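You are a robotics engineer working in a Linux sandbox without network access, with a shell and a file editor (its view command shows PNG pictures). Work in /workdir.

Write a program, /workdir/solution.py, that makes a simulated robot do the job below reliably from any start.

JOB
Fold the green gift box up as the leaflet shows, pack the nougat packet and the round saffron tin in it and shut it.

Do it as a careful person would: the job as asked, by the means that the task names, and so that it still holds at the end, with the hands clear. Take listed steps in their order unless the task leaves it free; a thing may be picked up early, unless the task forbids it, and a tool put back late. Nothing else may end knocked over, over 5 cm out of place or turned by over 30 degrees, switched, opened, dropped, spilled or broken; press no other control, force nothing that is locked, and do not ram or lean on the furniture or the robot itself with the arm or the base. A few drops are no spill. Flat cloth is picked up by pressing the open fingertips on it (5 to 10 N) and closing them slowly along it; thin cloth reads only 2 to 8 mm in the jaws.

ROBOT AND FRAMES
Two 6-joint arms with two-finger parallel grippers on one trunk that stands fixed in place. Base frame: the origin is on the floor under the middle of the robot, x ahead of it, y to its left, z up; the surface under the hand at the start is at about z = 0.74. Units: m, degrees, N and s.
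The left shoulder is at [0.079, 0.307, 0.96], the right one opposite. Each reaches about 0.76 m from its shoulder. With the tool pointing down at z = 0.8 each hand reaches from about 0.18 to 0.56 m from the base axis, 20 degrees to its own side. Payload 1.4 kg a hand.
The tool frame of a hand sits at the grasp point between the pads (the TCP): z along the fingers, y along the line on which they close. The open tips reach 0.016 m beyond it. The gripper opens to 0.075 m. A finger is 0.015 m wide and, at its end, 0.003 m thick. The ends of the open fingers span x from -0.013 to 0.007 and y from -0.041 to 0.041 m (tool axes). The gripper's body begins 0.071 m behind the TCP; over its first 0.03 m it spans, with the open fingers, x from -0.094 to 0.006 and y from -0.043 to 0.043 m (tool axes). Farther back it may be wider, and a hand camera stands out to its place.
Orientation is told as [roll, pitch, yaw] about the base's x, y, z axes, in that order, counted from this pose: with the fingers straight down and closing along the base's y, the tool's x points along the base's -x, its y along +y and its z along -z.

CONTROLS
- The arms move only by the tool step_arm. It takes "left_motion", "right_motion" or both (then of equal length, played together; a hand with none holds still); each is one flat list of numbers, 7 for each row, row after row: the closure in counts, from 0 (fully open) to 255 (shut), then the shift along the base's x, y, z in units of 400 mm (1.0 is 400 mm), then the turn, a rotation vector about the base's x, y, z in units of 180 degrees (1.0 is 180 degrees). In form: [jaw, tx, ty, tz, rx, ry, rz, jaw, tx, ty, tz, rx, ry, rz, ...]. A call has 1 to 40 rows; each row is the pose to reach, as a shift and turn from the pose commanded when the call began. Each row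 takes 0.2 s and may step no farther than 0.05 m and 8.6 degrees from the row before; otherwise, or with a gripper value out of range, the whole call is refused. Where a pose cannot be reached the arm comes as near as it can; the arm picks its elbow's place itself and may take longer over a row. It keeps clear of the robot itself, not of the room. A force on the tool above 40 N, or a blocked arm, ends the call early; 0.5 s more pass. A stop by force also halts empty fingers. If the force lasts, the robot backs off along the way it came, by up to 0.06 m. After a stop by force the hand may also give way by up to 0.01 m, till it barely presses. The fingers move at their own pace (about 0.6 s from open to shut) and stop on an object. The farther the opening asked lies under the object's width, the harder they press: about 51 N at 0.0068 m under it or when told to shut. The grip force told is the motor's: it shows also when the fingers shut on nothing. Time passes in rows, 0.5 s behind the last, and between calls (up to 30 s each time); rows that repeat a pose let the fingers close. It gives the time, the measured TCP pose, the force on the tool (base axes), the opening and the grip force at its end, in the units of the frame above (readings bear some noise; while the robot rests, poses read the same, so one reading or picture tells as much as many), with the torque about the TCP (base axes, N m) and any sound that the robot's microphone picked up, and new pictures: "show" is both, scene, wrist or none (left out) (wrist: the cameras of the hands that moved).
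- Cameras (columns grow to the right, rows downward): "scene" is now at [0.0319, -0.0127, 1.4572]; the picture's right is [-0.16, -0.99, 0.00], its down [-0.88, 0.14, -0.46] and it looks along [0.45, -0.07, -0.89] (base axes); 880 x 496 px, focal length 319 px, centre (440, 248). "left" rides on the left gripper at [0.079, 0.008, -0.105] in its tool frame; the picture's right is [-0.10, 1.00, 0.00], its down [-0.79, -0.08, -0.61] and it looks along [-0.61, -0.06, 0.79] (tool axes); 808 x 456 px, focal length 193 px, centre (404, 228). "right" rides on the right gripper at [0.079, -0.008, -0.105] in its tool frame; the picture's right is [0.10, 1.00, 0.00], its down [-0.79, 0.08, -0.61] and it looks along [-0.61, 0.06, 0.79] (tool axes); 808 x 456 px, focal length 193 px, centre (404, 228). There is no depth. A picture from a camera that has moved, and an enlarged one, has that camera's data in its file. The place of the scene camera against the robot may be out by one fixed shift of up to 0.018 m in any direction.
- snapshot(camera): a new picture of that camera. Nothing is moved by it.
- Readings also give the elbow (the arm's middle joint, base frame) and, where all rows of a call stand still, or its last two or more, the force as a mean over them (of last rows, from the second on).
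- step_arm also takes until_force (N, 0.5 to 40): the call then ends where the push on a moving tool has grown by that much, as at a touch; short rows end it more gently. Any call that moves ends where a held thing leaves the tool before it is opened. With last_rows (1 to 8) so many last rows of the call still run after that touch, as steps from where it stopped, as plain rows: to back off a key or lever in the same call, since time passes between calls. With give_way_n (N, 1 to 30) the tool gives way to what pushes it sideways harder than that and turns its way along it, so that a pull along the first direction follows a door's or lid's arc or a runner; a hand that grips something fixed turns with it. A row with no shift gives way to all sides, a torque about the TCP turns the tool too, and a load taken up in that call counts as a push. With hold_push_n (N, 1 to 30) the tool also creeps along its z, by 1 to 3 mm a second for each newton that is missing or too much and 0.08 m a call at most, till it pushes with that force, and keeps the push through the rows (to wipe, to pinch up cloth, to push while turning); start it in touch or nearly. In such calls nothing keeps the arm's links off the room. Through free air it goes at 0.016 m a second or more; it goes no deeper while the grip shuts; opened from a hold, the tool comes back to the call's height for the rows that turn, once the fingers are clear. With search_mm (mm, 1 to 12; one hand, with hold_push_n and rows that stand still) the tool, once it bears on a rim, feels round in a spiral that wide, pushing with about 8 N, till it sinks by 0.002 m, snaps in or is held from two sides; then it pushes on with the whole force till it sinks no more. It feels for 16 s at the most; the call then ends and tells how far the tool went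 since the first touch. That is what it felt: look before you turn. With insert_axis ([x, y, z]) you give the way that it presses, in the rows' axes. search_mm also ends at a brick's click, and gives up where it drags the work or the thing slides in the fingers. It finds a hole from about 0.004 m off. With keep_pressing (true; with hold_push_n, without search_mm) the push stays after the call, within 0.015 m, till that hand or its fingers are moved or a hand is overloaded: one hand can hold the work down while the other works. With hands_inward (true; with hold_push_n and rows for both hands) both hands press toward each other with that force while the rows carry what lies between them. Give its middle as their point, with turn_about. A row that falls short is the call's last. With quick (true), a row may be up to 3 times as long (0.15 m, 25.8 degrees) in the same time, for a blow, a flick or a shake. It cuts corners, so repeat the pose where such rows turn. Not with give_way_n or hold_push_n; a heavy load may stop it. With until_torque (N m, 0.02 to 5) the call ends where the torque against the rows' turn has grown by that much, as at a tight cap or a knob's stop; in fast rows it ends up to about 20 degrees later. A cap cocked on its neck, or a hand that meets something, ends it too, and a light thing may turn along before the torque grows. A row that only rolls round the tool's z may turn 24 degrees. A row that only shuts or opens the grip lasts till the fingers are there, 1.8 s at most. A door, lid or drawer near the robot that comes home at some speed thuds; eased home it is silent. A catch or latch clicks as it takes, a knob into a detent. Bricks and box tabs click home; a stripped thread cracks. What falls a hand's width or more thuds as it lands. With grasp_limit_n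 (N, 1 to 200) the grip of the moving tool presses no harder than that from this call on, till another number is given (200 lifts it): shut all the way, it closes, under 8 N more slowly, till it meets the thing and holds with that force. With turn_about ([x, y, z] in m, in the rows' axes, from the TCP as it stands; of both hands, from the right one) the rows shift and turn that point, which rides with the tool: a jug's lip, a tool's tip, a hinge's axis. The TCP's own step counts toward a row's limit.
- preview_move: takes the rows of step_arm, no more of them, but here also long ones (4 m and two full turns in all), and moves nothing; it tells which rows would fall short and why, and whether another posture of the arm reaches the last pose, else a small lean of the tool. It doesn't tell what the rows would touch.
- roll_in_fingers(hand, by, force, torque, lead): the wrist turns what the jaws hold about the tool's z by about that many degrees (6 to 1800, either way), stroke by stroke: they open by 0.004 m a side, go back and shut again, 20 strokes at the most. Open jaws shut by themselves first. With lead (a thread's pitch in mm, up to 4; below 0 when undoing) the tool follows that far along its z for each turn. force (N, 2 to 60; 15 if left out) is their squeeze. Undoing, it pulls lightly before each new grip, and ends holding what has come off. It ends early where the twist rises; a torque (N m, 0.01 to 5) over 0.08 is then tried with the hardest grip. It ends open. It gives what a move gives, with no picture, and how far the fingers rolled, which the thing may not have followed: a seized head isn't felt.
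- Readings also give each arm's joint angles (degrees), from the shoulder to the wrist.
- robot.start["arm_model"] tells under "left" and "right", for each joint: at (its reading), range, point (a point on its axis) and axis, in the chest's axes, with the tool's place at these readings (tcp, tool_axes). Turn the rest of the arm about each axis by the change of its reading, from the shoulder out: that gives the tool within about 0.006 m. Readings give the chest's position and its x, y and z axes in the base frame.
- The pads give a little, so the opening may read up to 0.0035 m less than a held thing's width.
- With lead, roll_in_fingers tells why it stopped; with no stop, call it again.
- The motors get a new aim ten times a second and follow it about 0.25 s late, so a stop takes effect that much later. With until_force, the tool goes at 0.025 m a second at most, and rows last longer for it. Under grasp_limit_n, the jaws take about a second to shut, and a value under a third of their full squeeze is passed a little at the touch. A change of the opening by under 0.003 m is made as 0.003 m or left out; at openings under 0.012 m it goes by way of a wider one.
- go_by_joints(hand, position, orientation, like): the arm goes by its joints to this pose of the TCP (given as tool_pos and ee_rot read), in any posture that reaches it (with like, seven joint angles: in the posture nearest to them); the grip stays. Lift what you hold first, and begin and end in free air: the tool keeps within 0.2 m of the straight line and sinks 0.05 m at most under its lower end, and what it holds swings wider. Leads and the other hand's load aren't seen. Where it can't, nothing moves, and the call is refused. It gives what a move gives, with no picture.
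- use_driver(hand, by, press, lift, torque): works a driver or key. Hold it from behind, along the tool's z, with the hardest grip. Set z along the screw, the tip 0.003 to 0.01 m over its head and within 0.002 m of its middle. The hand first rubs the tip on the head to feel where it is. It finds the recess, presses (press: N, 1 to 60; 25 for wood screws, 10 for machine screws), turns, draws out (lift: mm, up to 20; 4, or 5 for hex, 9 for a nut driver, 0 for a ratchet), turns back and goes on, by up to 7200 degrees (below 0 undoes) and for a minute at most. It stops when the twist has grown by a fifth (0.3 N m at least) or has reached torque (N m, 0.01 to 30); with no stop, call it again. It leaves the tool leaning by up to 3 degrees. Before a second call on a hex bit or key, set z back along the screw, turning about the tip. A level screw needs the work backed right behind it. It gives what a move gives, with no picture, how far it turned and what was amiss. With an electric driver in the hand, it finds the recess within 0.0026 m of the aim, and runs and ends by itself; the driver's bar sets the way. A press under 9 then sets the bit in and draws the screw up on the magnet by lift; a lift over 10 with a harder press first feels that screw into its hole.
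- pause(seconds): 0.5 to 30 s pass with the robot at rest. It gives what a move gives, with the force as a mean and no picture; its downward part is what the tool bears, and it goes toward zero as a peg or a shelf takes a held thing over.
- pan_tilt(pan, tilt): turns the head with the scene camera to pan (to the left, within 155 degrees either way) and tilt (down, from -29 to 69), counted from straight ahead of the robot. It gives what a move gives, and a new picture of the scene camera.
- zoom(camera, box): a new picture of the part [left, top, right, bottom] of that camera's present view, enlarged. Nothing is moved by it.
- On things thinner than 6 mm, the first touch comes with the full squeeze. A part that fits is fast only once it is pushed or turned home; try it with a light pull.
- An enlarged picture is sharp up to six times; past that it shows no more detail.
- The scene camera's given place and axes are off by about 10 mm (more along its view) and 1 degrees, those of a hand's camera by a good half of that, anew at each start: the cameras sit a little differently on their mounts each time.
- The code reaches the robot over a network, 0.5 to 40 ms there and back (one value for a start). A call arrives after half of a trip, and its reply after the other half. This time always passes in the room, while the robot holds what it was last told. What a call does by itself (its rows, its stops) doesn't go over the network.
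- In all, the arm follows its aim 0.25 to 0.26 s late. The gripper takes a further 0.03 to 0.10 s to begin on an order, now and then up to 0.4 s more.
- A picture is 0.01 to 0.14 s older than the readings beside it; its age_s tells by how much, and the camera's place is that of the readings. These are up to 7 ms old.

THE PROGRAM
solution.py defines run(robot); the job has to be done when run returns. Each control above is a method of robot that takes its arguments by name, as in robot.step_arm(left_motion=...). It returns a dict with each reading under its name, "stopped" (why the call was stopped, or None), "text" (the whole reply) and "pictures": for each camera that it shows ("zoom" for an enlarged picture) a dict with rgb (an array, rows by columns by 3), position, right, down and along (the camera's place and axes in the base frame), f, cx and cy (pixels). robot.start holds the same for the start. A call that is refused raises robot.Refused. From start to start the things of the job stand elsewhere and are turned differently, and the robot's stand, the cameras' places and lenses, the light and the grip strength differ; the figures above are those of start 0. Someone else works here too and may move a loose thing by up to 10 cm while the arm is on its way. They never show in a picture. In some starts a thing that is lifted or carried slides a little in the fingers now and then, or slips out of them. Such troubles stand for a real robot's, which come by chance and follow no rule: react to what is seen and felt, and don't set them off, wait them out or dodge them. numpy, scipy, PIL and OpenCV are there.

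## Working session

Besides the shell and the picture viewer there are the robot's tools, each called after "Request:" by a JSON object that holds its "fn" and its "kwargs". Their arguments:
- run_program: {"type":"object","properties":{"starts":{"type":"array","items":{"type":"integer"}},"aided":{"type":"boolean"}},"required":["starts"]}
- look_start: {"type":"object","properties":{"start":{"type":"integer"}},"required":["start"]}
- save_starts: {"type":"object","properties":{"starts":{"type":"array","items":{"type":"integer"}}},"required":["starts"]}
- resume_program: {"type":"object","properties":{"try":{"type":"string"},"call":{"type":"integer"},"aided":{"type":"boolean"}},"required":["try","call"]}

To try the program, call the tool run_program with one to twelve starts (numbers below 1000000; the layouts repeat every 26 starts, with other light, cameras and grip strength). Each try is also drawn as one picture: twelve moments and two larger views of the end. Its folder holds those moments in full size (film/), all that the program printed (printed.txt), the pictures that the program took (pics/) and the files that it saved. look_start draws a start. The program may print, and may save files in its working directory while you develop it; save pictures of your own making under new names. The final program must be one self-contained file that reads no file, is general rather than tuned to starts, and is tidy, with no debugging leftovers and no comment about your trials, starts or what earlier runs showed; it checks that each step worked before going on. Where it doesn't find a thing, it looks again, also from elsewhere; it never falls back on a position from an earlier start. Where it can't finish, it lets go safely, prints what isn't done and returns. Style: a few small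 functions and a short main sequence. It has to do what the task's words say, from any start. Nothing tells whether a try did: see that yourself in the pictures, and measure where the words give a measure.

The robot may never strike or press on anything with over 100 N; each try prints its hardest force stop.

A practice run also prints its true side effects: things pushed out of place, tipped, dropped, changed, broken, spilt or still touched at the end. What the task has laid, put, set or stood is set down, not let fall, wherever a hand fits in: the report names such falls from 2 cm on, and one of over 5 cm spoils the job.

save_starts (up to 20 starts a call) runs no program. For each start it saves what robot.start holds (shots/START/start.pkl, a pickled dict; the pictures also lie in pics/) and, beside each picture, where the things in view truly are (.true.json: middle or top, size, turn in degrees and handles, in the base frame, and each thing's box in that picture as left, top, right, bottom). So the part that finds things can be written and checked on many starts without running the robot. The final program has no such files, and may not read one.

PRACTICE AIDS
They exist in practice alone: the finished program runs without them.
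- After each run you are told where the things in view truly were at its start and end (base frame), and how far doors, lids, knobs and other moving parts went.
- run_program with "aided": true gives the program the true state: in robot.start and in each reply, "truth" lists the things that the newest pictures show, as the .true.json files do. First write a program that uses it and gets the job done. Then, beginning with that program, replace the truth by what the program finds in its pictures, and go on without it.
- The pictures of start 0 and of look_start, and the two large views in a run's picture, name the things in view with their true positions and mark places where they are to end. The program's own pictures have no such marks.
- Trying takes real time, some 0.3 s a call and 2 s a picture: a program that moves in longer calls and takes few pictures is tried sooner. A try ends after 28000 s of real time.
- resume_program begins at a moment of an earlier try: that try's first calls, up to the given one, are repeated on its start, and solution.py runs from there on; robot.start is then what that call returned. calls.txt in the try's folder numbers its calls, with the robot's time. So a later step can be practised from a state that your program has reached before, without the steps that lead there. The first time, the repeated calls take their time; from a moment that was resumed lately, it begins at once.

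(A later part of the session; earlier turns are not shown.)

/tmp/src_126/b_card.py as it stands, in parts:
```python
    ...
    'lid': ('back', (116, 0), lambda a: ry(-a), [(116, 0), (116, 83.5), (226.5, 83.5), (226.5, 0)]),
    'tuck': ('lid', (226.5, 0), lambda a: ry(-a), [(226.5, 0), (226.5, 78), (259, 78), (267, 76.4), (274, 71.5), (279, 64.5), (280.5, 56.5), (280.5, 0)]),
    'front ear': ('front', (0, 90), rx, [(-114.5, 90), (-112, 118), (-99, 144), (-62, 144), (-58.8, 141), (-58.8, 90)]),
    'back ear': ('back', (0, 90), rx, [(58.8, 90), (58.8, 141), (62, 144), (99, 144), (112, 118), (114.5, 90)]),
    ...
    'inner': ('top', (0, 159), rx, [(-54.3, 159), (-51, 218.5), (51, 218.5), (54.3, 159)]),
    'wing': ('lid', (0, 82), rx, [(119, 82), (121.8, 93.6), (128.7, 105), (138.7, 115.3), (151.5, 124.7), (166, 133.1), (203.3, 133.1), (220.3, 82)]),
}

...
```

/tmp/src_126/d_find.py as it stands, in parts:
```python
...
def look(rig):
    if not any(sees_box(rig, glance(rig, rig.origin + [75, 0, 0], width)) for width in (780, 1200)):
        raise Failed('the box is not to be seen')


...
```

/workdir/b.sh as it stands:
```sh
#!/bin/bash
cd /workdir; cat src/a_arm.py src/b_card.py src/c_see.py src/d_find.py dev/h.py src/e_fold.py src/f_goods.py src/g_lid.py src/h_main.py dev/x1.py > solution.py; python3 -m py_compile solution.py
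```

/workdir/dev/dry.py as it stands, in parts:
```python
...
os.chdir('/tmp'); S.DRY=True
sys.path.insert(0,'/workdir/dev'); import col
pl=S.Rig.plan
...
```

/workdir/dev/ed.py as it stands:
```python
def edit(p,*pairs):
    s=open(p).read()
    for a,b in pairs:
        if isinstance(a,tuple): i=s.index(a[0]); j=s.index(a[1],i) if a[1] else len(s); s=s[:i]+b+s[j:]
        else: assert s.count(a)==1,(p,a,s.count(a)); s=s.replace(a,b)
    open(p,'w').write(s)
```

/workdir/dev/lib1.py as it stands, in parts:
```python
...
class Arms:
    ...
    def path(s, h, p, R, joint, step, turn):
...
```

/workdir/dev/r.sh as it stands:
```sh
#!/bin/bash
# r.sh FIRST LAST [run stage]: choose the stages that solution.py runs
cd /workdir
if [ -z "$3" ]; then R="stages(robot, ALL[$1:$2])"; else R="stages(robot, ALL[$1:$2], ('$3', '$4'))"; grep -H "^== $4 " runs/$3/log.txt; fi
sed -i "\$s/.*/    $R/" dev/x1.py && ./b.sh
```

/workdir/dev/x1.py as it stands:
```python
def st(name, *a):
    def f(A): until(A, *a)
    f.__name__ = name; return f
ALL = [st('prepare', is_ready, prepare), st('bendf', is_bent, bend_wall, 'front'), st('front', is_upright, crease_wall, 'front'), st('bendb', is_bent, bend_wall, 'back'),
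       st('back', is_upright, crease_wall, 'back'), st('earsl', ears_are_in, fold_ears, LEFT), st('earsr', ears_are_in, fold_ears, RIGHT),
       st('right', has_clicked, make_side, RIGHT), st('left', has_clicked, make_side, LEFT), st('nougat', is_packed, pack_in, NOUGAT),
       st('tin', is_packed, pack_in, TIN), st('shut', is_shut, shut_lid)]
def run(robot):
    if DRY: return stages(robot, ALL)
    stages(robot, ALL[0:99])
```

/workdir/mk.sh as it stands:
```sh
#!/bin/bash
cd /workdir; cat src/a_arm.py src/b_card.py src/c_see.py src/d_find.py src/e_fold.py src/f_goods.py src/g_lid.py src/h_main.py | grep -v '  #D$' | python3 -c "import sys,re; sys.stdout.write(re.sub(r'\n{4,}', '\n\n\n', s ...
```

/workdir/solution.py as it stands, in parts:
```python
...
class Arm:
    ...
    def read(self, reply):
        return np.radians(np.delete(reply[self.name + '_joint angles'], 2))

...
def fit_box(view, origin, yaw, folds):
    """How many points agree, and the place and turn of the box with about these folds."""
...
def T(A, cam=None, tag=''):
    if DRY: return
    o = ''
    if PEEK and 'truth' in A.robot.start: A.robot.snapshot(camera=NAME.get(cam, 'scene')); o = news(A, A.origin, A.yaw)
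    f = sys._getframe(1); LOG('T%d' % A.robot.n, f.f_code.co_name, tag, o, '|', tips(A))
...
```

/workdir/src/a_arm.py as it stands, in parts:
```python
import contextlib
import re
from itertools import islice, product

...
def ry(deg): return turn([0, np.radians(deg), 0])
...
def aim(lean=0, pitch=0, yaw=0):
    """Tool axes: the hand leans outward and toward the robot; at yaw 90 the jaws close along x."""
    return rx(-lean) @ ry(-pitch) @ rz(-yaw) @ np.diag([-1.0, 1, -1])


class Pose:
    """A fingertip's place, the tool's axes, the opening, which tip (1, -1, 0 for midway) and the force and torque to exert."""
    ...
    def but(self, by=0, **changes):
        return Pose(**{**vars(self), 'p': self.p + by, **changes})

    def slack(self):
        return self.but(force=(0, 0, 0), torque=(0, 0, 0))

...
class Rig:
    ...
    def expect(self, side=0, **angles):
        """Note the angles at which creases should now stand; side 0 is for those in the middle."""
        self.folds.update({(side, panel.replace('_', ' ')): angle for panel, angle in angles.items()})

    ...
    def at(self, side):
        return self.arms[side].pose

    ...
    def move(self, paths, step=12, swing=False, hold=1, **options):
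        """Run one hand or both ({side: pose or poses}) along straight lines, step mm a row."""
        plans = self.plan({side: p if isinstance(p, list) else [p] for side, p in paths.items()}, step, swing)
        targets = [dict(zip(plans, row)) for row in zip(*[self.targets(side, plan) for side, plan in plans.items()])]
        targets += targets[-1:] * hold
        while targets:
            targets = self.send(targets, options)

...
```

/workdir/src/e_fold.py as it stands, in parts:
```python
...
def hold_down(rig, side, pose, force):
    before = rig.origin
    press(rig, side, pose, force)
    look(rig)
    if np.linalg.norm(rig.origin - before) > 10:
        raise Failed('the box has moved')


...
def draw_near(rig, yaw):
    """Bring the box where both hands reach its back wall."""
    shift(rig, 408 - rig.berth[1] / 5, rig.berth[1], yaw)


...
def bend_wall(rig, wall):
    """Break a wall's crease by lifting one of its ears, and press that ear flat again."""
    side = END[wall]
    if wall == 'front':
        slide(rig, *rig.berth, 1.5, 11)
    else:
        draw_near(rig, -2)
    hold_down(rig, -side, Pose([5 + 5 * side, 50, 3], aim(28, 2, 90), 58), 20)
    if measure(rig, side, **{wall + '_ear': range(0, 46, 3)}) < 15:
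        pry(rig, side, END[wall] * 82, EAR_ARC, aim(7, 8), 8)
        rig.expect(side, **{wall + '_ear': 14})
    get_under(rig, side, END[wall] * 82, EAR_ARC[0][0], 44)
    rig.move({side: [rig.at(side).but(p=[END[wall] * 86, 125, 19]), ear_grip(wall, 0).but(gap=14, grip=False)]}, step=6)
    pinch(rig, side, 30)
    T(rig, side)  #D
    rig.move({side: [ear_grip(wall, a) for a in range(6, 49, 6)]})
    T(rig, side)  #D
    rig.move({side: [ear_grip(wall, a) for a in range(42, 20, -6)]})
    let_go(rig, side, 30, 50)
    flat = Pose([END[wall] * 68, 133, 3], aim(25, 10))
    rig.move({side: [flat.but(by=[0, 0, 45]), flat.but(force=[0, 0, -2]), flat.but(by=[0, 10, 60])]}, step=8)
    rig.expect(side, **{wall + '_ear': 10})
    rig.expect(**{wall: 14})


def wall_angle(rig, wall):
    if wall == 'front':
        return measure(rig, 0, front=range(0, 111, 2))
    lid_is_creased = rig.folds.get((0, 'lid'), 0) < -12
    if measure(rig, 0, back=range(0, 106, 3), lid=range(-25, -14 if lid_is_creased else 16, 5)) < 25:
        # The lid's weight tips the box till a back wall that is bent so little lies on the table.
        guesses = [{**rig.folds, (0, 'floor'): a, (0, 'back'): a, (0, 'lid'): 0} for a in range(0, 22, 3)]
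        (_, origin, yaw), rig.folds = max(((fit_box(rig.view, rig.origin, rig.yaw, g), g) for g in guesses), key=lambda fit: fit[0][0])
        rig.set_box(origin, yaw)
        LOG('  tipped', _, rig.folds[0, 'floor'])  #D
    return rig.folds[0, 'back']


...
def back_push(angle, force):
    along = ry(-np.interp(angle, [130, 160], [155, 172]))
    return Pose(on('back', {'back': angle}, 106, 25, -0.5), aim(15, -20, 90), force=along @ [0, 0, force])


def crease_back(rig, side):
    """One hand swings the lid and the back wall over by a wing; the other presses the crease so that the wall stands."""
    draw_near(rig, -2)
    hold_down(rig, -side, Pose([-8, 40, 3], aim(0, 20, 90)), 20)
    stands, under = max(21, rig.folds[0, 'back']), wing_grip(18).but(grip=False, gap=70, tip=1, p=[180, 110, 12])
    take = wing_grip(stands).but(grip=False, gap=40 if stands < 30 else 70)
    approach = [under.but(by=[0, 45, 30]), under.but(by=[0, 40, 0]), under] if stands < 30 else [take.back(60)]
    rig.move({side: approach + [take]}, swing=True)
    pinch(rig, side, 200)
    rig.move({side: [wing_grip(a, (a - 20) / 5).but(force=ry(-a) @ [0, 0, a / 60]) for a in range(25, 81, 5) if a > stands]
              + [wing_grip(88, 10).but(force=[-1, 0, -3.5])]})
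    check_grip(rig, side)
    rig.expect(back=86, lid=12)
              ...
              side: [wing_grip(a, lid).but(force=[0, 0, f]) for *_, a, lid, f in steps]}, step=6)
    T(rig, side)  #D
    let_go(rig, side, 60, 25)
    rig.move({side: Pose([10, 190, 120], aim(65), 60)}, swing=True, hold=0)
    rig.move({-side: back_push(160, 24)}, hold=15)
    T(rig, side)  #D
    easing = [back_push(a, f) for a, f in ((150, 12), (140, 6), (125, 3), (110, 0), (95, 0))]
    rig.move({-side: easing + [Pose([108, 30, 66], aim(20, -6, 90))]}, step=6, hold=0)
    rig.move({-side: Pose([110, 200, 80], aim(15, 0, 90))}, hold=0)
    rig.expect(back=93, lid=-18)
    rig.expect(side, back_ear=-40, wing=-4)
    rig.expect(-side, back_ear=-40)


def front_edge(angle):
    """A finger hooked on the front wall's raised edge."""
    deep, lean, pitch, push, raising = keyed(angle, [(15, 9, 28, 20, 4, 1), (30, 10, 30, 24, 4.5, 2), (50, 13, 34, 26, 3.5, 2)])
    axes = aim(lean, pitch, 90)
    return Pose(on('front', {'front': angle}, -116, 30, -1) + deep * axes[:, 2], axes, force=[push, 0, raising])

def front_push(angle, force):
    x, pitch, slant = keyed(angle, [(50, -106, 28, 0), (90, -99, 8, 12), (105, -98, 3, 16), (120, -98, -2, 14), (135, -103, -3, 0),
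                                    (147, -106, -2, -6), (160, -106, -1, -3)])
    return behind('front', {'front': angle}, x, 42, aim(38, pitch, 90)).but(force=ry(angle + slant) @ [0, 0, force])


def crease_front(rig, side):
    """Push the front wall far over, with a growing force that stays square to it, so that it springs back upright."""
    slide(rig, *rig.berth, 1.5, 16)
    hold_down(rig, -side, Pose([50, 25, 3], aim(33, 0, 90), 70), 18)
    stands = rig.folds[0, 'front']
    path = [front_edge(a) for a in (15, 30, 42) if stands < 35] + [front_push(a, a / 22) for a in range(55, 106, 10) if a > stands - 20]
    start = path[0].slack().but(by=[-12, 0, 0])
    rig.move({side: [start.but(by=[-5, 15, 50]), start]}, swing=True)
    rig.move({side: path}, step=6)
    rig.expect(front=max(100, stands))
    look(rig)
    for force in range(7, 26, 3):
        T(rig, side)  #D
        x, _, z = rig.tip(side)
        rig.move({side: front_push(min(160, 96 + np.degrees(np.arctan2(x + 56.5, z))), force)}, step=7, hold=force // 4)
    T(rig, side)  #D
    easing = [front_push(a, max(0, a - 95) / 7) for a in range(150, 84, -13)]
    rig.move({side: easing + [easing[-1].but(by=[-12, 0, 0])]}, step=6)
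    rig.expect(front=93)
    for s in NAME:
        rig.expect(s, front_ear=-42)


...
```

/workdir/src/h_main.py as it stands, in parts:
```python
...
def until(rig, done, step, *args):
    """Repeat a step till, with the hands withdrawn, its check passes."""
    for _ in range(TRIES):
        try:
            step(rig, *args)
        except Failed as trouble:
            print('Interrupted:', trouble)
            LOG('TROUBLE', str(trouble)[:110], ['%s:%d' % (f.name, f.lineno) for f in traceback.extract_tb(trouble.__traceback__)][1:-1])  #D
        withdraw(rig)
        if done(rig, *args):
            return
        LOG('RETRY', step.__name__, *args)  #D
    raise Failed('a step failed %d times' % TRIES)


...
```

```bash
cd /workdir; cp -r src /tmp/src_134; cat > /tmp/e1.py <<'EOF'
import sys; sys.path.insert(0,'/workdir/dev')
from ed import edit
edit('/workdir/src/e_fold.py',
 ("aim(33, 0, 90), 70), 18)", "aim(33, 0, 90), 70), 21)"),
 ("""    look(rig)
    for force in range(7, 26, 3):""", """    look(rig)
    holder = rig.at(-side)
    for force in range(7, 26, 3):"""),
 ("""        rig.move({side: front_push(min(160, 96 + np.degrees(np.arctan2(x + 56.5, z))), force)}, step=7, hold=force // 4)
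""", """        push = front_push(min(160, 96 + np.degrees(np.arctan2(x + 56.5, z))), force)
        rig.move({side: push, -side: holder.but(force=holder.force - push.force * [0.6, 0, 0])}, step=7, hold=force // 4)
"""))
EOF
python3 /tmp/e1.py; dev/r.sh 2 3 134_start67 bendf
```

```text
runs/134_start67/log.txt:== bendf 83 410s
```

Request:
{"fn": "resume_program", "kwargs": {"try": "134_start67", "call": 83, "aided": true}}

```text
start 67: the program ran to its end; ended at 301 s after 30 calls; force stops 0; side effects: none; picture: runs/135_start67/film.png
truly, at the start (base frame, m): green gift box middle [0.445, 0.15, 0.741], turned -90.0 degrees; nougat packet middle [0.539, -0.248, 0.756], turned 72.0 degrees; green gift box inside top [0.449, 0.15, 0.743], turned -90.0 degrees; round saffron tin middle [0.627, -0.277, 0.756], turned 72.0 degrees; green gift box left inner wall middle [0.445, 0.338, 0.741], turned to 0.0 degrees (shut 90.0, open 0.0); green gift box left front ear middle [0.36, 0.265, 0.741], turned to -0.0 degrees (shut 90.0, open 0.0); green gift box left wall top middle [0.445, 0.306, 0.741], turned to 0.0 degrees (shut 90.0, open 0.0); green gift box left outer wall middle [0.445, 0.273, 0.741], turned to -0.0 degrees (shut 90.0, open 0.0); green gift box front wall middle [0.359, 0.15, 0.741], turned to 0.0 degrees (shut 90.0, open 0.0); green gift box left back ear middle [0.53, 0.265, 0.741], turned to 0.0 degrees (shut 90.0, open 0.0)
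truly, at the end (base frame, m): green gift box middle [0.407, 0.13, 0.742], turned -90.0 degrees; nougat packet middle [0.539, -0.248, 0.756], turned 72.0 degrees; green gift box inside top [0.411, 0.13, 0.743], turned -90.0 degrees; round saffron tin middle [0.627, -0.277, 0.756], turned 72.0 degrees; green gift box left inner wall middle [0.406, 0.318, 0.742], turned to 0.1 degrees (shut 90.0, open 0.0); green gift box right inner wall middle [0.407, -0.058, 0.742], turned to 0.1 degrees (shut 90.0, open 0.0); green gift box left front ear middle [0.336, 0.239, 0.771], turned to -40.7 degrees (shut 90.0, open 0.0); green gift box left wall top middle [0.406, 0.286, 0.742], turned to -0.1 degrees (shut 90.0, open 0.0); green gift box right front ear middle [0.336, 0.021, 0.771], turned to -40.7 degrees (shut 90.0, open 0.0); green gift box right wall top middle [0.407, -0.026, 0.742], turned to 1.3 degrees (shut 90.0, open 0.0); green gift box left outer wall middle [0.406, 0.253, 0.742], turned to 0.1 degrees (shut 90.0, open 0.0); green gift box right outer wall middle [0.407, 0.007, 0.742], turned to -0.0 degrees (shut 90.0, open 0.0); green gift box left back ear middle [0.491, 0.245, 0.742], turned to 0.5 degrees (shut 90.0, open 0.0); green gift box right back ear middle [0.492, 0.016, 0.742], turned to 0.0 degrees (shut 90.0, open 0.0); green gift box front wall middle [0.352, 0.13, 0.771], turned to 94.2 degrees (shut 90.0, open 0.0); sweets board middle [0.584, -0.263, 0.744], turned 72.0 degrees
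truly, parts that move: green gift box left inner wall turns from 90 (shut) to 0 (open) degrees: 0 at the start, 0 to 0.1 on the way, 0.1 at the end; green gift box left front ear turns from 90 (shut) to 0 (open) degrees: -0 at the start, -75.2 to -0 on the way, -40.7 at the end; green gift box left wall top turns from 90 (shut) to 0 (open) degrees: 0 at the start, -0.1 to 0 on the way, -0.1 at the end; green gift box left outer wall turns from 90 (shut) to 0 (open) degrees: -0 at the start, -0 to 0.3 on the way, 0.1 at the end; green gift box front wall turns from 90 (shut) to 0 (open) degrees: 0 at the start, 0 to 160.1 on the way, 94.2 at the end; green gift box left back ear turns from 90 (shut) to 0 (open) degrees: 0 at the start, 0 to 0.5 on the way, 0.5 at the end; green gift box right inner wall turns from 90 (shut) to 0 (open) degrees: 0 at the start, 0 to 0.1 on the way, 0.1 at the end; green gift box right wall top turns from 90 (shut) to 0 (open) degrees: 0 at the start, -0.1 to 1.3 on the way, 1.3 at the end
done
```

```bash
cd /workdir; cat runs/135_start67/log.txt | cut -c1-200; dev/r.sh 2 3 132_start31 bendf
```

```text
L84 stages n344 moved(0,0)-0 FW=15 Rfe=8 box(-9,0,0)-0 | 
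L86 hold_down n316 moved(0,0)0 box(-9,0,1)-0 | l(-7,0,2) w70 F21
L89 crease_front n266 moved(1,0)0 FW=105 box(-10,0,1)-1 | l(-7,0,2) w70 F20 r(6,-12,10) w0 F7
T90 crease_front  box(-10,0,1)-1 | l(-7,0,2) w70 F20 r(7,-12,10) w0 F7
T92 crease_front  FW=114 box(-10,0,1)-1 | l(-11,-1,2) w70 F21 r(10,-12,8) w0 F8
T94 crease_front  FW=136 Rfe=-1 box(-9,0,0)-1 | l(-12,-2,1) w70 F20 r(21,-6,0) w0 F8
T96 crease_front  FW=143 Lfe=-17 Rfe=-19 box(-9,0,0)-1 | l(-12,-2,1) w70 F20 r(10,-5,-3) w0 F12
T98 crease_front  FW=148 Lfe=-32 Rfe=-33 box(-9,0,0)-1 | l(-12,-2,1) w70 F19 r(7,-5,-3) w0 F15
T100 crease_front  FW=157 Lfe=-65 Rfe=-65 box(-9,0,0)-1 | l(-12,-2,1) w70 F20 r(7,-2,-6) w0 F17
T102 crease_front  FW=160 Lfe=-74 Rfe=-74 box(-9,0,0)-1 | l(-12,-1,1) w70 F21 r(4,-1,-4) w0 F26
T104 crease_front  box(-9,0,0)-1 | l(-12,-1,1) w70 F20 r(3,-1,-4) w0 F27
L113 withdraw n335 moved(0,0)0 FW=94 Lfe=-41 Rfe=-41 box(-9,0,1)-1 | 
  measured 0 {'front': 96} [94.2]
== front 113 94s
runs/132_start31/log.txt:== bendf 96 319s
```

Request:
{"fn": "resume_program", "kwargs": {"try": "132_start31", "call": 96, "aided": true}}

```text
start 31: the program ran to its end; ended at 329 s after 30 calls; force stops 0; side effects: none; picture: runs/136_start31/film.png
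truly, at the start (base frame, m): green gift box middle [0.395, 0.25, 0.741], turned -90.0 degrees; nougat packet middle [0.516, -0.189, 0.756], turned -166.0 degrees; green gift box inside top [0.399, 0.25, 0.743], turned -90.0 degrees; round saffron tin middle [0.492, -0.099, 0.756], turned -166.0 degrees; green gift box front wall middle [0.309, 0.25, 0.741], turned to 0.0 degrees (shut 90.0, open 0.0); green gift box right front ear middle [0.31, 0.135, 0.741], turned to -0.0 degrees (shut 90.0, open 0.0); green gift box right outer wall middle [0.395, 0.127, 0.741], turned to -0.0 degrees (shut 90.0, open 0.0); green gift box right wall top middle [0.395, 0.094, 0.741], turned to 0.0 degrees (shut 90.0, open 0.0); green gift box left front ear middle [0.31, 0.365, 0.741], turned to -0.0 degrees (shut 90.0, open 0.0); green gift box back wall middle [0.481, 0.25, 0.741], turned to -0.0 degrees (shut 90.0, open 0.0); green gift box left outer wall middle [0.395, 0.373, 0.741], turned to -0.0 degrees (shut 90.0, open 0.0); green gift box right inner wall middle [0.395, 0.062, 0.741], turned to 0.0 degrees (shut 90.0, open 0.0); green gift box right back ear middle [0.48, 0.135, 0.741], turned to 0.0 degrees (shut 90.0, open 0.0); green gift box left wall top middle [0.395, 0.406, 0.741], turned to 0.0 degrees (shut 90.0, open 0.0); green gift box left back ear middle [0.48, 0.365, 0.741], turned to 0.0 degrees (shut 90.0, open 0.0); green gift box left inner wall middle [0.395, 0.438, 0.741], turned to 0.0 degrees (shut 90.0, open 0.0)
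truly, at the end (base frame, m): green gift box middle [0.412, 0.171, 0.742], turned -88.0 degrees; nougat packet middle [0.516, -0.189, 0.756], turned -166.0 degrees; green gift box inside top [0.416, 0.171, 0.743], turned -88.0 degrees; round saffron tin middle [0.492, -0.099, 0.756], turned -166.0 degrees; green gift box left front ear middle [0.339, 0.279, 0.77], turned to -35.9 degrees (shut 90.0, open 0.0); green gift box left inner wall middle [0.406, 0.359, 0.742], turned to 0.1 degrees (shut 90.0, open 0.0); green gift box left wall top middle [0.407, 0.327, 0.742], turned to -0.1 degrees (shut 90.0, open 0.0); green gift box left outer wall middle [0.408, 0.294, 0.742], turned to 0.0 degrees (shut 90.0, open 0.0); sweets board middle [0.504, -0.142, 0.744], turned -166.0 degrees; green gift box right inner wall middle [0.417, -0.017, 0.742], turned to 0.1 degrees (shut 90.0, open 0.0); green gift box left back ear middle [0.493, 0.288, 0.742], turned to 0.5 degrees (shut 90.0, open 0.0); green gift box right wall top middle [0.416, 0.015, 0.742], turned to 1.3 degrees (shut 90.0, open 0.0); green gift box right front ear middle [0.345, 0.059, 0.77], turned to -35.9 degrees (shut 90.0, open 0.0); green gift box front wall middle [0.357, 0.169, 0.771], turned to 92.3 degrees (shut 90.0, open 0.0); green gift box right outer wall middle [0.415, 0.048, 0.742], turned to -0.0 degrees (shut 90.0, open 0.0); green gift box left lid wing middle [0.58, 0.28, 0.742], turned to 0.5 degrees (shut 90.0, open 0.0)
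truly, parts that move: green gift box front wall turns from 90 (shut) to 0 (open) degrees: 0 at the start, 0 to 158.2 on the way, 92.3 at the end; green gift box right front ear turns from 90 (shut) to 0 (open) degrees: -0 at the start, -68.8 to 42 on the way, -35.9 at the end; green gift box right outer wall turns from 90 (shut) to 0 (open) degrees: -0 at the start, -1.3 to -0 on the way, -0 at the end; green gift box right wall top turns from 90 (shut) to 0 (open) degrees: 0 at the start, -0.1 to 1.3 on the way, 1.3 at the end; green gift box left front ear turns from 90 (shut) to 0 (open) degrees: -0 at the start, -68.8 to -0 on the way, -35.9 at the end; green gift box back wall turns from 90 (shut) to 0 (open) degrees: -0 at the start, -0 to -0 on the way, -0 at the end; green gift box left outer wall turns from 90 (shut) to 0 (open) degrees: -0 at the start, -0 to 0.3 on the way, 0 at the end; green gift box right inner wall turns from 90 (shut) to 0 (open) degrees: 0 at the start, 0 to 0.1 on the way, 0.1 at the end
done
```

```bash
cd /workdir; cat runs/136_start31/log.txt | cut -c1-200
```

```text
L97 stages n345 moved(0,0)0 FW=15 Rfe=8 box(5,-2,1)-1 | l(0,0,-1) w58 F2
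L99 hold_down n311 moved(0,0)0 box(5,-2,0)-1 | l(-4,-1,0) w70 F18
L102 crease_front n267 moved(0,0)0 FW=102 box(5,-1,0)0 | l(-4,0,0) w70 F18 r(0,-4,0) w0 F6
T103 crease_front  box(5,-1,0)0 | l(-4,0,0) w70 F18 r(0,-4,0) w0 F6
T105 crease_front  box(5,-1,0)0 | l(-8,0,-1) w70 F17 r(1,-4,-1) w0 F6
T107 crease_front  FW=114 box(5,-1,1)0 | l(-9,-1,-1) w70 F19 r(7,-3,-3) w0 F9
T109 crease_front  FW=137 Lfe=-4 Rfe=-3 box(5,-1,0)0 | l(-9,-1,-2) w70 F17 r(16,2,-8) w0 F10
T111 crease_front  FW=145 Lfe=-23 Rfe=-24 box(5,-1,0)0 | l(-9,-1,-2) w70 F18 r(4,2,-10) w0 F15
T113 crease_front  FW=148 Lfe=-32 Rfe=-32 box(5,-1,0)0 | l(-10,-1,-2) w70 F16 r(-3,3,-8) w0 F23
T115 crease_front  FW=154 Lfe=-50 Rfe=-50 box(5,-1,0)0 | l(-10,-1,-3) w70 F19 r(0,5,-8) w0 F22
T117 crease_front  FW=158 Lfe=-69 Rfe=-69 box(5,-1,0)0 | l(-10,0,-3) w70 F17 r(-1,6,-8) w0 F29
L126 withdraw n349 moved(0,0)0 FW=92 Lfe=-36[-42] Rfe=-36[-42] box(5,-1,1)0 | l(-1,-2,-1) w70 F3
  measured 0 {'front': 94} [92.3]
== front 126 106s
```

```bash
cd /workdir; ./mk.sh; python3 - <<'EOF'
import ast,re,collections
src=open('/workdir/solution.py').read(); t=ast.parse(src)
names=collections.Counter(re.findall(r'[A-Za-z_]\w*',src))
for n in ast.walk(t):
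    if isinstance(n,(ast.FunctionDef,ast.ClassDef)) and names[n.name]<2: print('unused def',n.name)
    if isinstance(n,ast.FunctionDef):
        loads={x.id for x in ast.walk(n) if isinstance(x,ast.Name) and isinstance(x.ctx,ast.Load)}
        st={x.id for x in ast.walk(n) if isinstance(x,ast.Name) and isinstance(x.ctx,ast.Store)}|{a.arg for a in n.args.args}
        u=st-loads-{'_','self'}
        if u: print(n.name,'unused',u)
        L=n.end_lineno-n.lineno+1
        if L>22: print('long',n.name,L)
for n in t.body:
    if isinstance(n,ast.Assign):
        for x in ast.walk(n):
            if isinstance(x,ast.Name) and isinstance(x.ctx,ast.Store) and names[x.id]<2: print('unused const',x.id)
import builtins
defined={x.id for x in ast.walk(t) if isinstance(x,ast.Name) and isinstance(x.ctx,ast.Store)}|{n.name for n in ast.walk(t) if isinstance(n,(ast.FunctionDef,ast.ClassDef))}|{a.arg for a in ast.walk(t) if isinstance(a,ast.arg)}|{(a.asname or a.name) for a in ast.walk(t) if isinstance(a,ast.alias)}|set(dir(builtins))|{h.name for h in ast.walk(t) if isinstance(h,ast.ExceptHandler)}
print('undefined',{x.id for x in ast.walk(t) if isinstance(x,ast.Name)}-defined)
print('max line',max(map(len,src.split('\n'))), sum(len(l)>135 for l in src.split('\n')))
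EOF
grep -n '#' solution.py; grep -n 'open(\|pickle\|truth\|LOG\|print' solution.py
```

```text
 1360  8614 65373 solution.py
long crease_back 35
unused def run
undefined set()
max line 154 5
10:# Lengths are in mm. The box frame has its origin under the middle of the box's floor, x toward
11:# the lid, y to the left and z up. Hand poses are written for the left hand and mirrored for the right.
19:# Spheres (x, y, z, radius) that wrap the hand, in tool axes.
313:# The left half of the flat blank. Each panel: parent, a point on its crease, the turn that folds it, outline.
369:# Pale lines that show how a panel stands: its cut edges, or the front of the frame printed on the lid.
489:# Hand poses (fingertip, then lean, pitch and yaw) from which a hand's camera sees the flat blank.
624:# Where the box stands, and its yaw, once its right side is up.
626:# The way of a flat panel's edge as it is pried up: y, z and the panel's slope.
629:# By an ear's angle: how high it is pushed, and the hand's lean, pitch and yaw.
634:# Rolling a side wall: the outer wall's angle, that of the two creases above it, the hand's lean, its opening and its force in y and z.
805:        # The lid's weight tips the box till a back wall that is bent so little lies on the table.
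1058:# Each thing's place across the box, toward the right, and the force of its grip.
1060:# Places for the right hand, and the camera that looks for a thing meanwhile.
1072:        # Glare may wash out the tin's lid, but not its near side.
1084:    grain = np.float32(offsets.sum(2) % 2 * 0.06)  # This keeps plain ground from matching.
1191:# The lean and yaw of each hand at the side of the upright lid, and its turn on the way there.
1335:# Each step: its name, its check, its action and what they apply to.
369:# Pale lines that show how a panel stands: its cut edges, or the front of the frame printed on the lid.
1065:    """A thing as it shows in the plane of its top at 1 mm a pixel, and a filter for the line printed round that top."""
1328:            print('Interrupted:', trouble)
1358:            print('Stopped: %s. Not done: %s.' % (trouble, ', '.join(name for name, *_ in STEPS[index:])))
1360:    print('The box is folded, packed and shut.')
```

```bash
cd /workdir; cat > /tmp/e1.py <<'EOF'
import sys; sys.path.insert(0,'/workdir/dev')
from ed import edit
edit('/workdir/src/a_arm.py',
 ("import contextlib\nimport re\n", '"""Fold the green gift box, pack the nougat packet and the saffron tin in it, and shut it."""\nimport contextlib\nimport re\n'))
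edit('/workdir/src/b_card.py',
 ("[(226.5, 0), (226.5, 78), (259, 78), (267, 76.4), (274, 71.5), (279, 64.5), (280.5, 56.5), (280.5, 0)]),",
  "\n             [(226.5, 0), (226.5, 78), (259, 78), (267, 76.4), (274, 71.5), (279, 64.5), (280.5, 56.5), (280.5, 0)]),"),
 ("ry(-a), \n", "ry(-a),\n"),
 ("rx, [(119, 82), (121.8, 93.6),", "rx,\n             [(119, 82), (121.8, 93.6),"))
edit('/workdir/src/e_fold.py',
 ('''def crease_back(rig, side):
    """One hand swings the lid and the back wall over by a wing; the other presses the crease so that the wall stands."""
    draw_near(rig, -2)
    hold_down(rig, -side, Pose([-8, 40, 3], aim(0, 20, 90)), 20)
    stands,''', '''def raise_lid(rig, side):
    """Take a wing of the lid, and lift the lid and the back wall upright by it."""
    stands,'''),
 ('''    T(rig, side)  #D
    holder = rig.at(-side).slack()
''', '''    T(rig, side)  #D


def swing_lid(rig, side):
    """The other hand leaves the floor, and the lid and the back wall swing on over it."""
    holder = rig.at(-side).slack()
'''),
 ('''    look(rig)
    rig.move({-side: back_push(125, 0).but(by=[0, 0, 35])})
''', '''    look(rig)


def press_back(rig, side):
    """The other hand presses the back wall far over, so that it springs back upright."""
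    rig.move({-side: back_push(125, 0).but(by=[0, 0, 35])})
'''),
 ('''    rig.move({-side: Pose([110, 200, 80], aim(15, 0, 90))}, hold=0)
    rig.expect(back=93, lid=-18)
''', '''    rig.move({-side: Pose([110, 200, 80], aim(15, 0, 90))}, hold=0)


def crease_back(rig, side):
    draw_near(rig, -2)
    hold_down(rig, -side, Pose([-8, 40, 3], aim(0, 20, 90)), 20)
    raise_lid(rig, side)
    swing_lid(rig, side)
    press_back(rig, side)
    rig.expect(back=93, lid=-18)
'''),
 ("        (_, origin, yaw), rig.folds = max(((fit_box(rig.view, rig.origin, rig.yaw, g), g) for g in guesses), key=lambda fit: fit[0][0])\n",
  "        fits = [(*fit_box(rig.view, rig.origin, rig.yaw, folds), folds) for folds in guesses]\n        _, origin, yaw, rig.folds = max(fits, key=lambda fit: fit[0])\n"))
edit('/workdir/src/h_main.py', ("        except Failed as trouble:\n            print('Interrupted", "        except (Failed, rig.robot.Refused) as trouble:\n            print('Interrupted"))
EOF
python3 /tmp/e1.py; dev/r.sh 0 99; timeout 550 python3 dev/dry.py 385,130 2>&1 | tail -30 | cut -c1-170; ./mk.sh; awk 'length>135{print FILENAME": "FNR": "length}' solution.py; sed -n 1,12p solution.py; tail -62 solution.py
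```

```text
[385.0, 130.0, 740.0]
   bend_wall:888<until:1467 l inner/cam=2@12/13
   press:738<hold_down:744 l front/body=-1@23/33
   press_back:967<crease_back:984 r table/cam=-4@26/38
   press_back:971<crease_back:984 r*table/cam=1@4/26
   withdraw:778<until:1471 lJ4=2@3/4
   park:502<withdraw:779 lJ4=3@0/14
   square:1078<make_side:1166 r lid/body=-1@7/8 r wing/body=-1@7/8
   flatten_wing:1354<fold_wings:1377 r wing/body=2@0/1
   flatten_wing:1354<fold_wings:1381 l wing/body=0@0/1
   withdraw:778<until:1471 rJ6=4@3/4
ok
 1378  8677 65846 solution.py
solution.py: 638: 139
solution.py: 777: 137
solution.py: 908: 136
"""Fold the green gift box, pack the nougat packet and the saffron tin in it, and shut it."""
import contextlib
import re
from itertools import islice, product

import cv2
import numpy as np
from scipy.ndimage import map_coordinates
from scipy.optimize import least_squares

# Lengths are in mm. The box frame has its origin under the middle of the box's floor, x toward
# the lid, y to the left and z up. Hand poses are written for the left hand and mirrored for the right.
    for side in NAME:
        rig.expect(side, wing=98)


def is_shut(rig):
    return measure(rig, 0, lid=range(-30, 97)) >= 88


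def prepare(rig):
    """Find the blank, draw it where both hands reach it and its flaps lie clear, and calibrate the arms on it."""
    find_blank(rig)
    calibrate(rig, 3)
    rig.berth = min(410, rig.origin[0] + 108), np.clip(clear_of_board(rig), 130, 200)
    park(rig, RIGHT)
    slide(rig, *rig.berth, 1.5, 8)
    calibrate(rig, 13)
    rig.ready = True


def is_ready(rig):
    return rig.ready


def until(rig, done, step, *args):
    """Repeat a step till, with the hands withdrawn, its check passes."""
    for _ in range(TRIES):
        try:
            step(rig, *args)
        except (Failed, rig.robot.Refused) as trouble:
            print('Interrupted:', trouble)
        withdraw(rig)
        if done(rig, *args):
            return
    raise Failed('a step failed %d times' % TRIES)


# Each step: its name, its check, its action and what they apply to.
STEPS = [
    ('find the blank', is_ready, prepare),
    ('bend the front wall', is_bent, bend_wall, 'front'),
    ('stand the front wall up', is_upright, crease_wall, 'front'),
    ('bend the back wall', is_bent, bend_wall, 'back'),
    ('stand the back wall up', is_upright, crease_wall, 'back'),
    ('fold the left ears in', ears_are_in, fold_ears, LEFT),
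    ('fold the right ears in', ears_are_in, fold_ears, RIGHT),
    ('roll and lock the right wall', has_clicked, make_side, RIGHT),
    ('roll and lock the left wall', has_clicked, make_side, LEFT),
    ('pack the nougat packet', is_packed, pack_in, NOUGAT),
    ('pack the saffron tin', is_packed, pack_in, TIN),
    ('shut the lid', is_shut, shut_lid),
]


def run(robot):
    rig = Rig(robot)
    for index, (_, *step) in enumerate(STEPS):
        try:
            until(rig, *step)
        except (Failed, robot.Refused) as trouble:
            print('Stopped: %s. Not done: %s.' % (trouble, ', '.join(name for name, *_ in STEPS[index:])))
            return
    print('The box is folded, packed and shut.')
```

Request:
{"fn": "run_program", "kwargs": {"starts": [105,106,107,110,113,115,116,117,118,120,121,122], "aided": false}}

```text
start 105: the program ran to its end; ended at 1017 s after 403 calls; force stops 0; side effects: none; picture: runs/137_start105/film.png
truly, at the start (base frame, m): green gift box middle [0.395, 0.15, 0.741], turned -90.0 degrees; nougat packet middle [0.414, -0.289, 0.756], turned 154.0 degrees; green gift box inside top [0.399, 0.15, 0.743], turned -90.0 degrees; round saffron tin middle [0.456, -0.206, 0.756], turned 154.0 degrees; green gift box left inner wall middle [0.395, 0.338, 0.741], turned to 0.0 degrees (shut 90.0, open 0.0); green gift box left wall top middle [0.395, 0.306, 0.741], turned to 0.0 degrees (shut 90.0, open 0.0); green gift box left front ear middle [0.31, 0.265, 0.741], turned to -0.0 degrees (shut 90.0, open 0.0); green gift box left outer wall middle [0.395, 0.273, 0.741], turned to -0.0 degrees (shut 90.0, open 0.0); sweets board middle [0.436, -0.246, 0.744], turned 154.0 degrees; green gift box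 left back ear middle [0.48, 0.265, 0.741], turned to 0.0 degrees (shut 90.0, open 0.0); green gift box front wall middle [0.309, 0.15, 0.741], turned to 0.0 degrees (shut 90.0, open 0.0)
truly, at the end (base frame, m): green gift box middle [0.375, 0.139, 0.741], turned -90.0 degrees; nougat packet middle [0.377, 0.174, 0.751], turned 179.0 degrees; green gift box inside top [0.379, 0.139, 0.743], turned -90.0 degrees; sweets board middle [0.436, -0.246, 0.744], turned 154.0 degrees; green gift box left wall top middle [0.376, 0.229, 0.801], turned to 80.2 degrees (shut 90.0, open 0.0); green gift box right wall top middle [0.375, 0.049, 0.801], turned to 79.6 degrees (shut 90.0, open 0.0); green gift box left front ear middle [0.344, 0.23, 0.77], turned to 89.5 degrees (shut 90.0, open 0.0); green gift box left outer wall middle [0.376, 0.233, 0.771], turned to 89.6 degrees (shut 90.0, open 0.0); green gift box left inner wall middle [0.376, 0.226, 0.773], turned to 99.0 degrees (shut 90.0, open 0.0); green gift box right outer wall middle [0.375, 0.046, 0.771], turned to 89.6 degrees (shut 90.0, open 0.0); green gift box left lid wing middle [0.376, 0.219, 0.777], turned to 96.6 degrees (shut 90.0, open 0.0); green gift box right front ear middle [0.343, 0.049, 0.77], turned to 89.5 degrees (shut 90.0, open 0.0); green gift box right inner wall middle [0.375, 0.053, 0.773], turned to 99.6 degrees (shut 90.0, open 0.0); green gift box left back ear middle [0.407, 0.229, 0.769], turned to 89.5 degrees (shut 90.0, open 0.0); green gift box right back ear middle [0.406, 0.049, 0.769], turned to 89.5 degrees (shut 90.0, open 0.0); green gift box right lid wing middle [0.375, 0.062, 0.777], turned to 103.3 degrees (shut 90.0, open 0.0)
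truly, parts that move: green gift box left inner wall turns from 90 (shut) to 0 (open) degrees: 0 at the start, 0 to 107.3 on the way, 99 at the end; green gift box left wall top turns from 90 (shut) to 0 (open) degrees: 0 at the start, -0.1 to 99.5 on the way, 80.2 at the end; green gift box left front ear turns from 90 (shut) to 0 (open) degrees: -0 at the start, -74.1 to 157.7 on the way, 89.5 at the end; green gift box left outer wall turns from 90 (shut) to 0 (open) degrees: -0 at the start, -1.8 to 90.4 on the way, 89.6 at the end; green gift box left back ear turns from 90 (shut) to 0 (open) degrees: 0 at the start, -78.8 to 154 on the way, 89.5 at the end; green gift box front wall turns from 90 (shut) to 0 (open) degrees: 0 at the start, 0 to 159.8 on the way, 89.3 at the end; green gift box right inner wall turns from 90 (shut) to 0 (open) degrees: 0 at the start, 0 to 111.1 on the way, 99.6 at the end; green gift box right wall top turns from 90 (shut) to 0 (open) degrees: 0 at the start, -0.1 to 93.3 on the way, 79.6 at the end
The box is folded, packed and shut.

start 106: the program ran to its end; ended at 1061 s after 418 calls; force stops 0; side effects: none; picture: runs/137_start106/film.png
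truly, at the start (base frame, m): green gift box middle [0.395, 0.05, 0.741], turned -90.0 degrees; nougat packet middle [0.522, -0.403, 0.756], turned -141.0 degrees; green gift box inside top [0.399, 0.05, 0.743], turned -90.0 degrees; round saffron tin middle [0.464, -0.331, 0.756], turned -141.0 degrees; green gift box left inner wall middle [0.395, 0.238, 0.741], turned to 0.0 degrees (shut 90.0, open 0.0); green gift box left wall top middle [0.395, 0.206, 0.741], turned to 0.0 degrees (shut 90.0, open 0.0); green gift box left outer wall middle [0.395, 0.173, 0.741], turned to -0.0 degrees (shut 90.0, open 0.0); green gift box left front ear middle [0.31, 0.165, 0.741], turned to -0.0 degrees (shut 90.0, open 0.0); green gift box left back ear middle [0.48, 0.165, 0.741], turned to 0.0 degrees (shut 90.0, open 0.0); sweets board middle [0.492, -0.366, 0.744], turned -141.0 degrees; green gift box left lid wing middle [0.566, 0.153, 0.741], turned to 0.0 degrees (shut 90.0, open 0.0)
truly, at the end (base frame, m): green gift box middle [0.376, 0.133, 0.741], turned -91.0 degrees; green gift box inside top [0.38, 0.133, 0.743], turned -91.0 degrees; green gift box left wall top middle [0.377, 0.223, 0.801], turned to 80.3 degrees (shut 90.0, open 0.0); green gift box left outer wall middle [0.377, 0.227, 0.771], turned to 89.6 degrees (shut 90.0, open 0.0); green gift box left front ear middle [0.345, 0.224, 0.77], turned to 89.5 degrees (shut 90.0, open 0.0); green gift box left inner wall middle [0.377, 0.22, 0.773], turned to 98.9 degrees (shut 90.0, open 0.0); green gift box right wall top middle [0.374, 0.043, 0.801], turned to 80.7 degrees (shut 90.0, open 0.0); green gift box left lid wing middle [0.378, 0.213, 0.777], turned to 96.6 degrees (shut 90.0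, open 0.0); green gift box left back ear middle [0.408, 0.223, 0.769], turned to 89.5 degrees (shut 90.0, open 0.0); green gift box right outer wall middle [0.374, 0.04, 0.771], turned to 89.6 degrees (shut 90.0, open 0.0); green gift box right front ear middle [0.342, 0.044, 0.77], turned to 89.5 degrees (shut 90.0, open 0.0); green gift box right inner wall middle [0.374, 0.047, 0.773], turned to 98.5 degrees (shut 90.0, open 0.0); green gift box right back ear middle [0.405, 0.043, 0.769], turned to 89.5 degrees (shut 90.0, open 0.0); green gift box right lid wing middle [0.375, 0.056, 0.777], turned to 103.3 degrees (shut 90.0, open 0.0); green gift box lid middle [0.376, 0.133, 0.798], turned to 91.5 degrees (shut 90.0, open 0.0); sweets board middle [0.492, -0.366, 0.744], turned -141.0 degrees
truly, parts that move: green gift box left inner wall turns from 90 (shut) to 0 (open) degrees: 0 at the start, 0 to 100.3 on the way, 98.9 at the end; green gift box left wall top turns from 90 (shut) to 0 (open) degrees: 0 at the start, -0.1 to 99.4 on the way, 80.3 at the end; green gift box left outer wall turns from 90 (shut) to 0 (open) degrees: -0 at the start, -1.6 to 90.5 on the way, 89.6 at the end; green gift box left front ear turns from 90 (shut) to 0 (open) degrees: -0 at the start, -74.7 to 154.8 on the way, 89.5 at the end; green gift box left back ear turns from 90 (shut) to 0 (open) degrees: 0 at the start, -78 to 157.3 on the way, 89.5 at the end; green gift box left lid wing turns from 90 (shut) to 0 (open) degrees: 0 at the start, -0.2 to 172 on the way, 96.6 at the end; green gift box right inner wall turns from 90 (shut) to 0 (open) degrees: 0 at the start, 0 to 111.6 on the way, 98.5 at the end; green gift box right wall top turns from 90 (shut) to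 0 (open) degrees: 0 at the start, -0.2 to 97.6 on the way, 80.7 at the end
The box is folded, packed and shut.

start 107: the program ran to its end; ended at 945 s after 365 calls; force stops 0; side effects: nougat packet was let fall 3 cm into its place; picture: runs/137_start107/film.png
truly, at the start (base frame, m): green gift box middle [0.345, 0.2, 0.741], turned -90.0 degrees; nougat packet middle [0.398, -0.141, 0.756], turned 9.0 degrees; green gift box inside top [0.349, 0.2, 0.743], turned -90.0 degrees; round saffron tin middle [0.413, -0.233, 0.756], turned 9.0 degrees; green gift box front wall middle [0.259, 0.2, 0.741], turned to 0.0 degrees (shut 90.0, open 0.0); green gift box right front ear middle [0.26, 0.085, 0.741], turned to -0.0 degrees (shut 90.0, open 0.0); sweets board middle [0.406, -0.189, 0.744], turned 9.0 degrees; green gift box right outer wall middle [0.345, 0.077, 0.741], turned to -0.0 degrees (shut 90.0, open 0.0); green gift box right inner wall middle [0.345, 0.012, 0.741], turned to 0.0 degrees (shut 90.0, open 0.0); green gift box right wall top middle [0.345, 0.044, 0.741], turned to 0.0 degrees (shut 90.0, open 0.0); green gift box back wall middle [0.431, 0.2, 0.741], turned to -0.0 degrees (shut 90.0, open 0.0); green gift box right back ear middle [0.43, 0.085, 0.741], turned to 0.0 degrees (shut 90.0, open 0.0); green gift box left front ear middle [0.26, 0.315, 0.741], turned to -0.0 degrees (shut 90.0, open 0.0); green gift box left outer wall middle [0.345, 0.323, 0.741], turned to -0.0 degrees (shut 90.0, open 0.0); green gift box left back ear middle [0.43, 0.315, 0.741], turned to 0.0 degrees (shut 90.0, open 0.0); green gift box left wall top middle [0.345, 0.356, 0.741], turned to 0.0 degrees (shut 90.0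, open 0.0)
truly, at the end (base frame, m): green gift box middle [0.482, 0.274, 0.741], turned -115.0 degrees; nougat packet middle [0.429, 0.136, 0.748], turned -16.0 degrees; green gift box inside top [0.486, 0.272, 0.743], turned -115.0 degrees; round saffron tin middle [0.407, -0.234, 0.756], turned 11.0 degrees; green gift box front wall middle [0.431, 0.298, 0.771], turned to 90.0 degrees (shut 90.0, open 0.0); green gift box left front ear middle [0.492, 0.369, 0.77], turned to 89.5 degrees (shut 90.0, open 0.0); green gift box left wall top middle [0.52, 0.356, 0.801], turned to 79.4 degrees (shut 90.0, open 0.0); green gift box left inner wall middle [0.519, 0.352, 0.773], turned to 99.7 degrees (shut 90.0, open 0.0); green gift box left outer wall middle [0.522, 0.359, 0.771], turned to 89.6 degrees (shut 90.0, open 0.0); green gift box left back ear middle [0.549, 0.342, 0.77], turned to 89.5 degrees (shut 90.0, open 0.0); green gift box left lid wing middle [0.596, 0.335, 0.853], turned to 0.5 degrees (shut 90.0, open 0.0); green gift box right front ear middle [0.416, 0.205, 0.77], turned to 89.5 degrees (shut 90.0, open 0.0); green gift box right wall top middle [0.444, 0.192, 0.801], turned to 78.0 degrees (shut 90.0, open 0.0); green gift box lid middle [0.552, 0.241, 0.852], turned to -20.4 degrees (shut 90.0, open 0.0); green gift box right inner wall middle [0.446, 0.195, 0.773], turned to 101.1 degrees (shut 90.0, open 0.0); green gift box tuck flap middle [0.578, 0.229, 0.927], turned to -0.0 degrees (shut 90.0, open 0.0)
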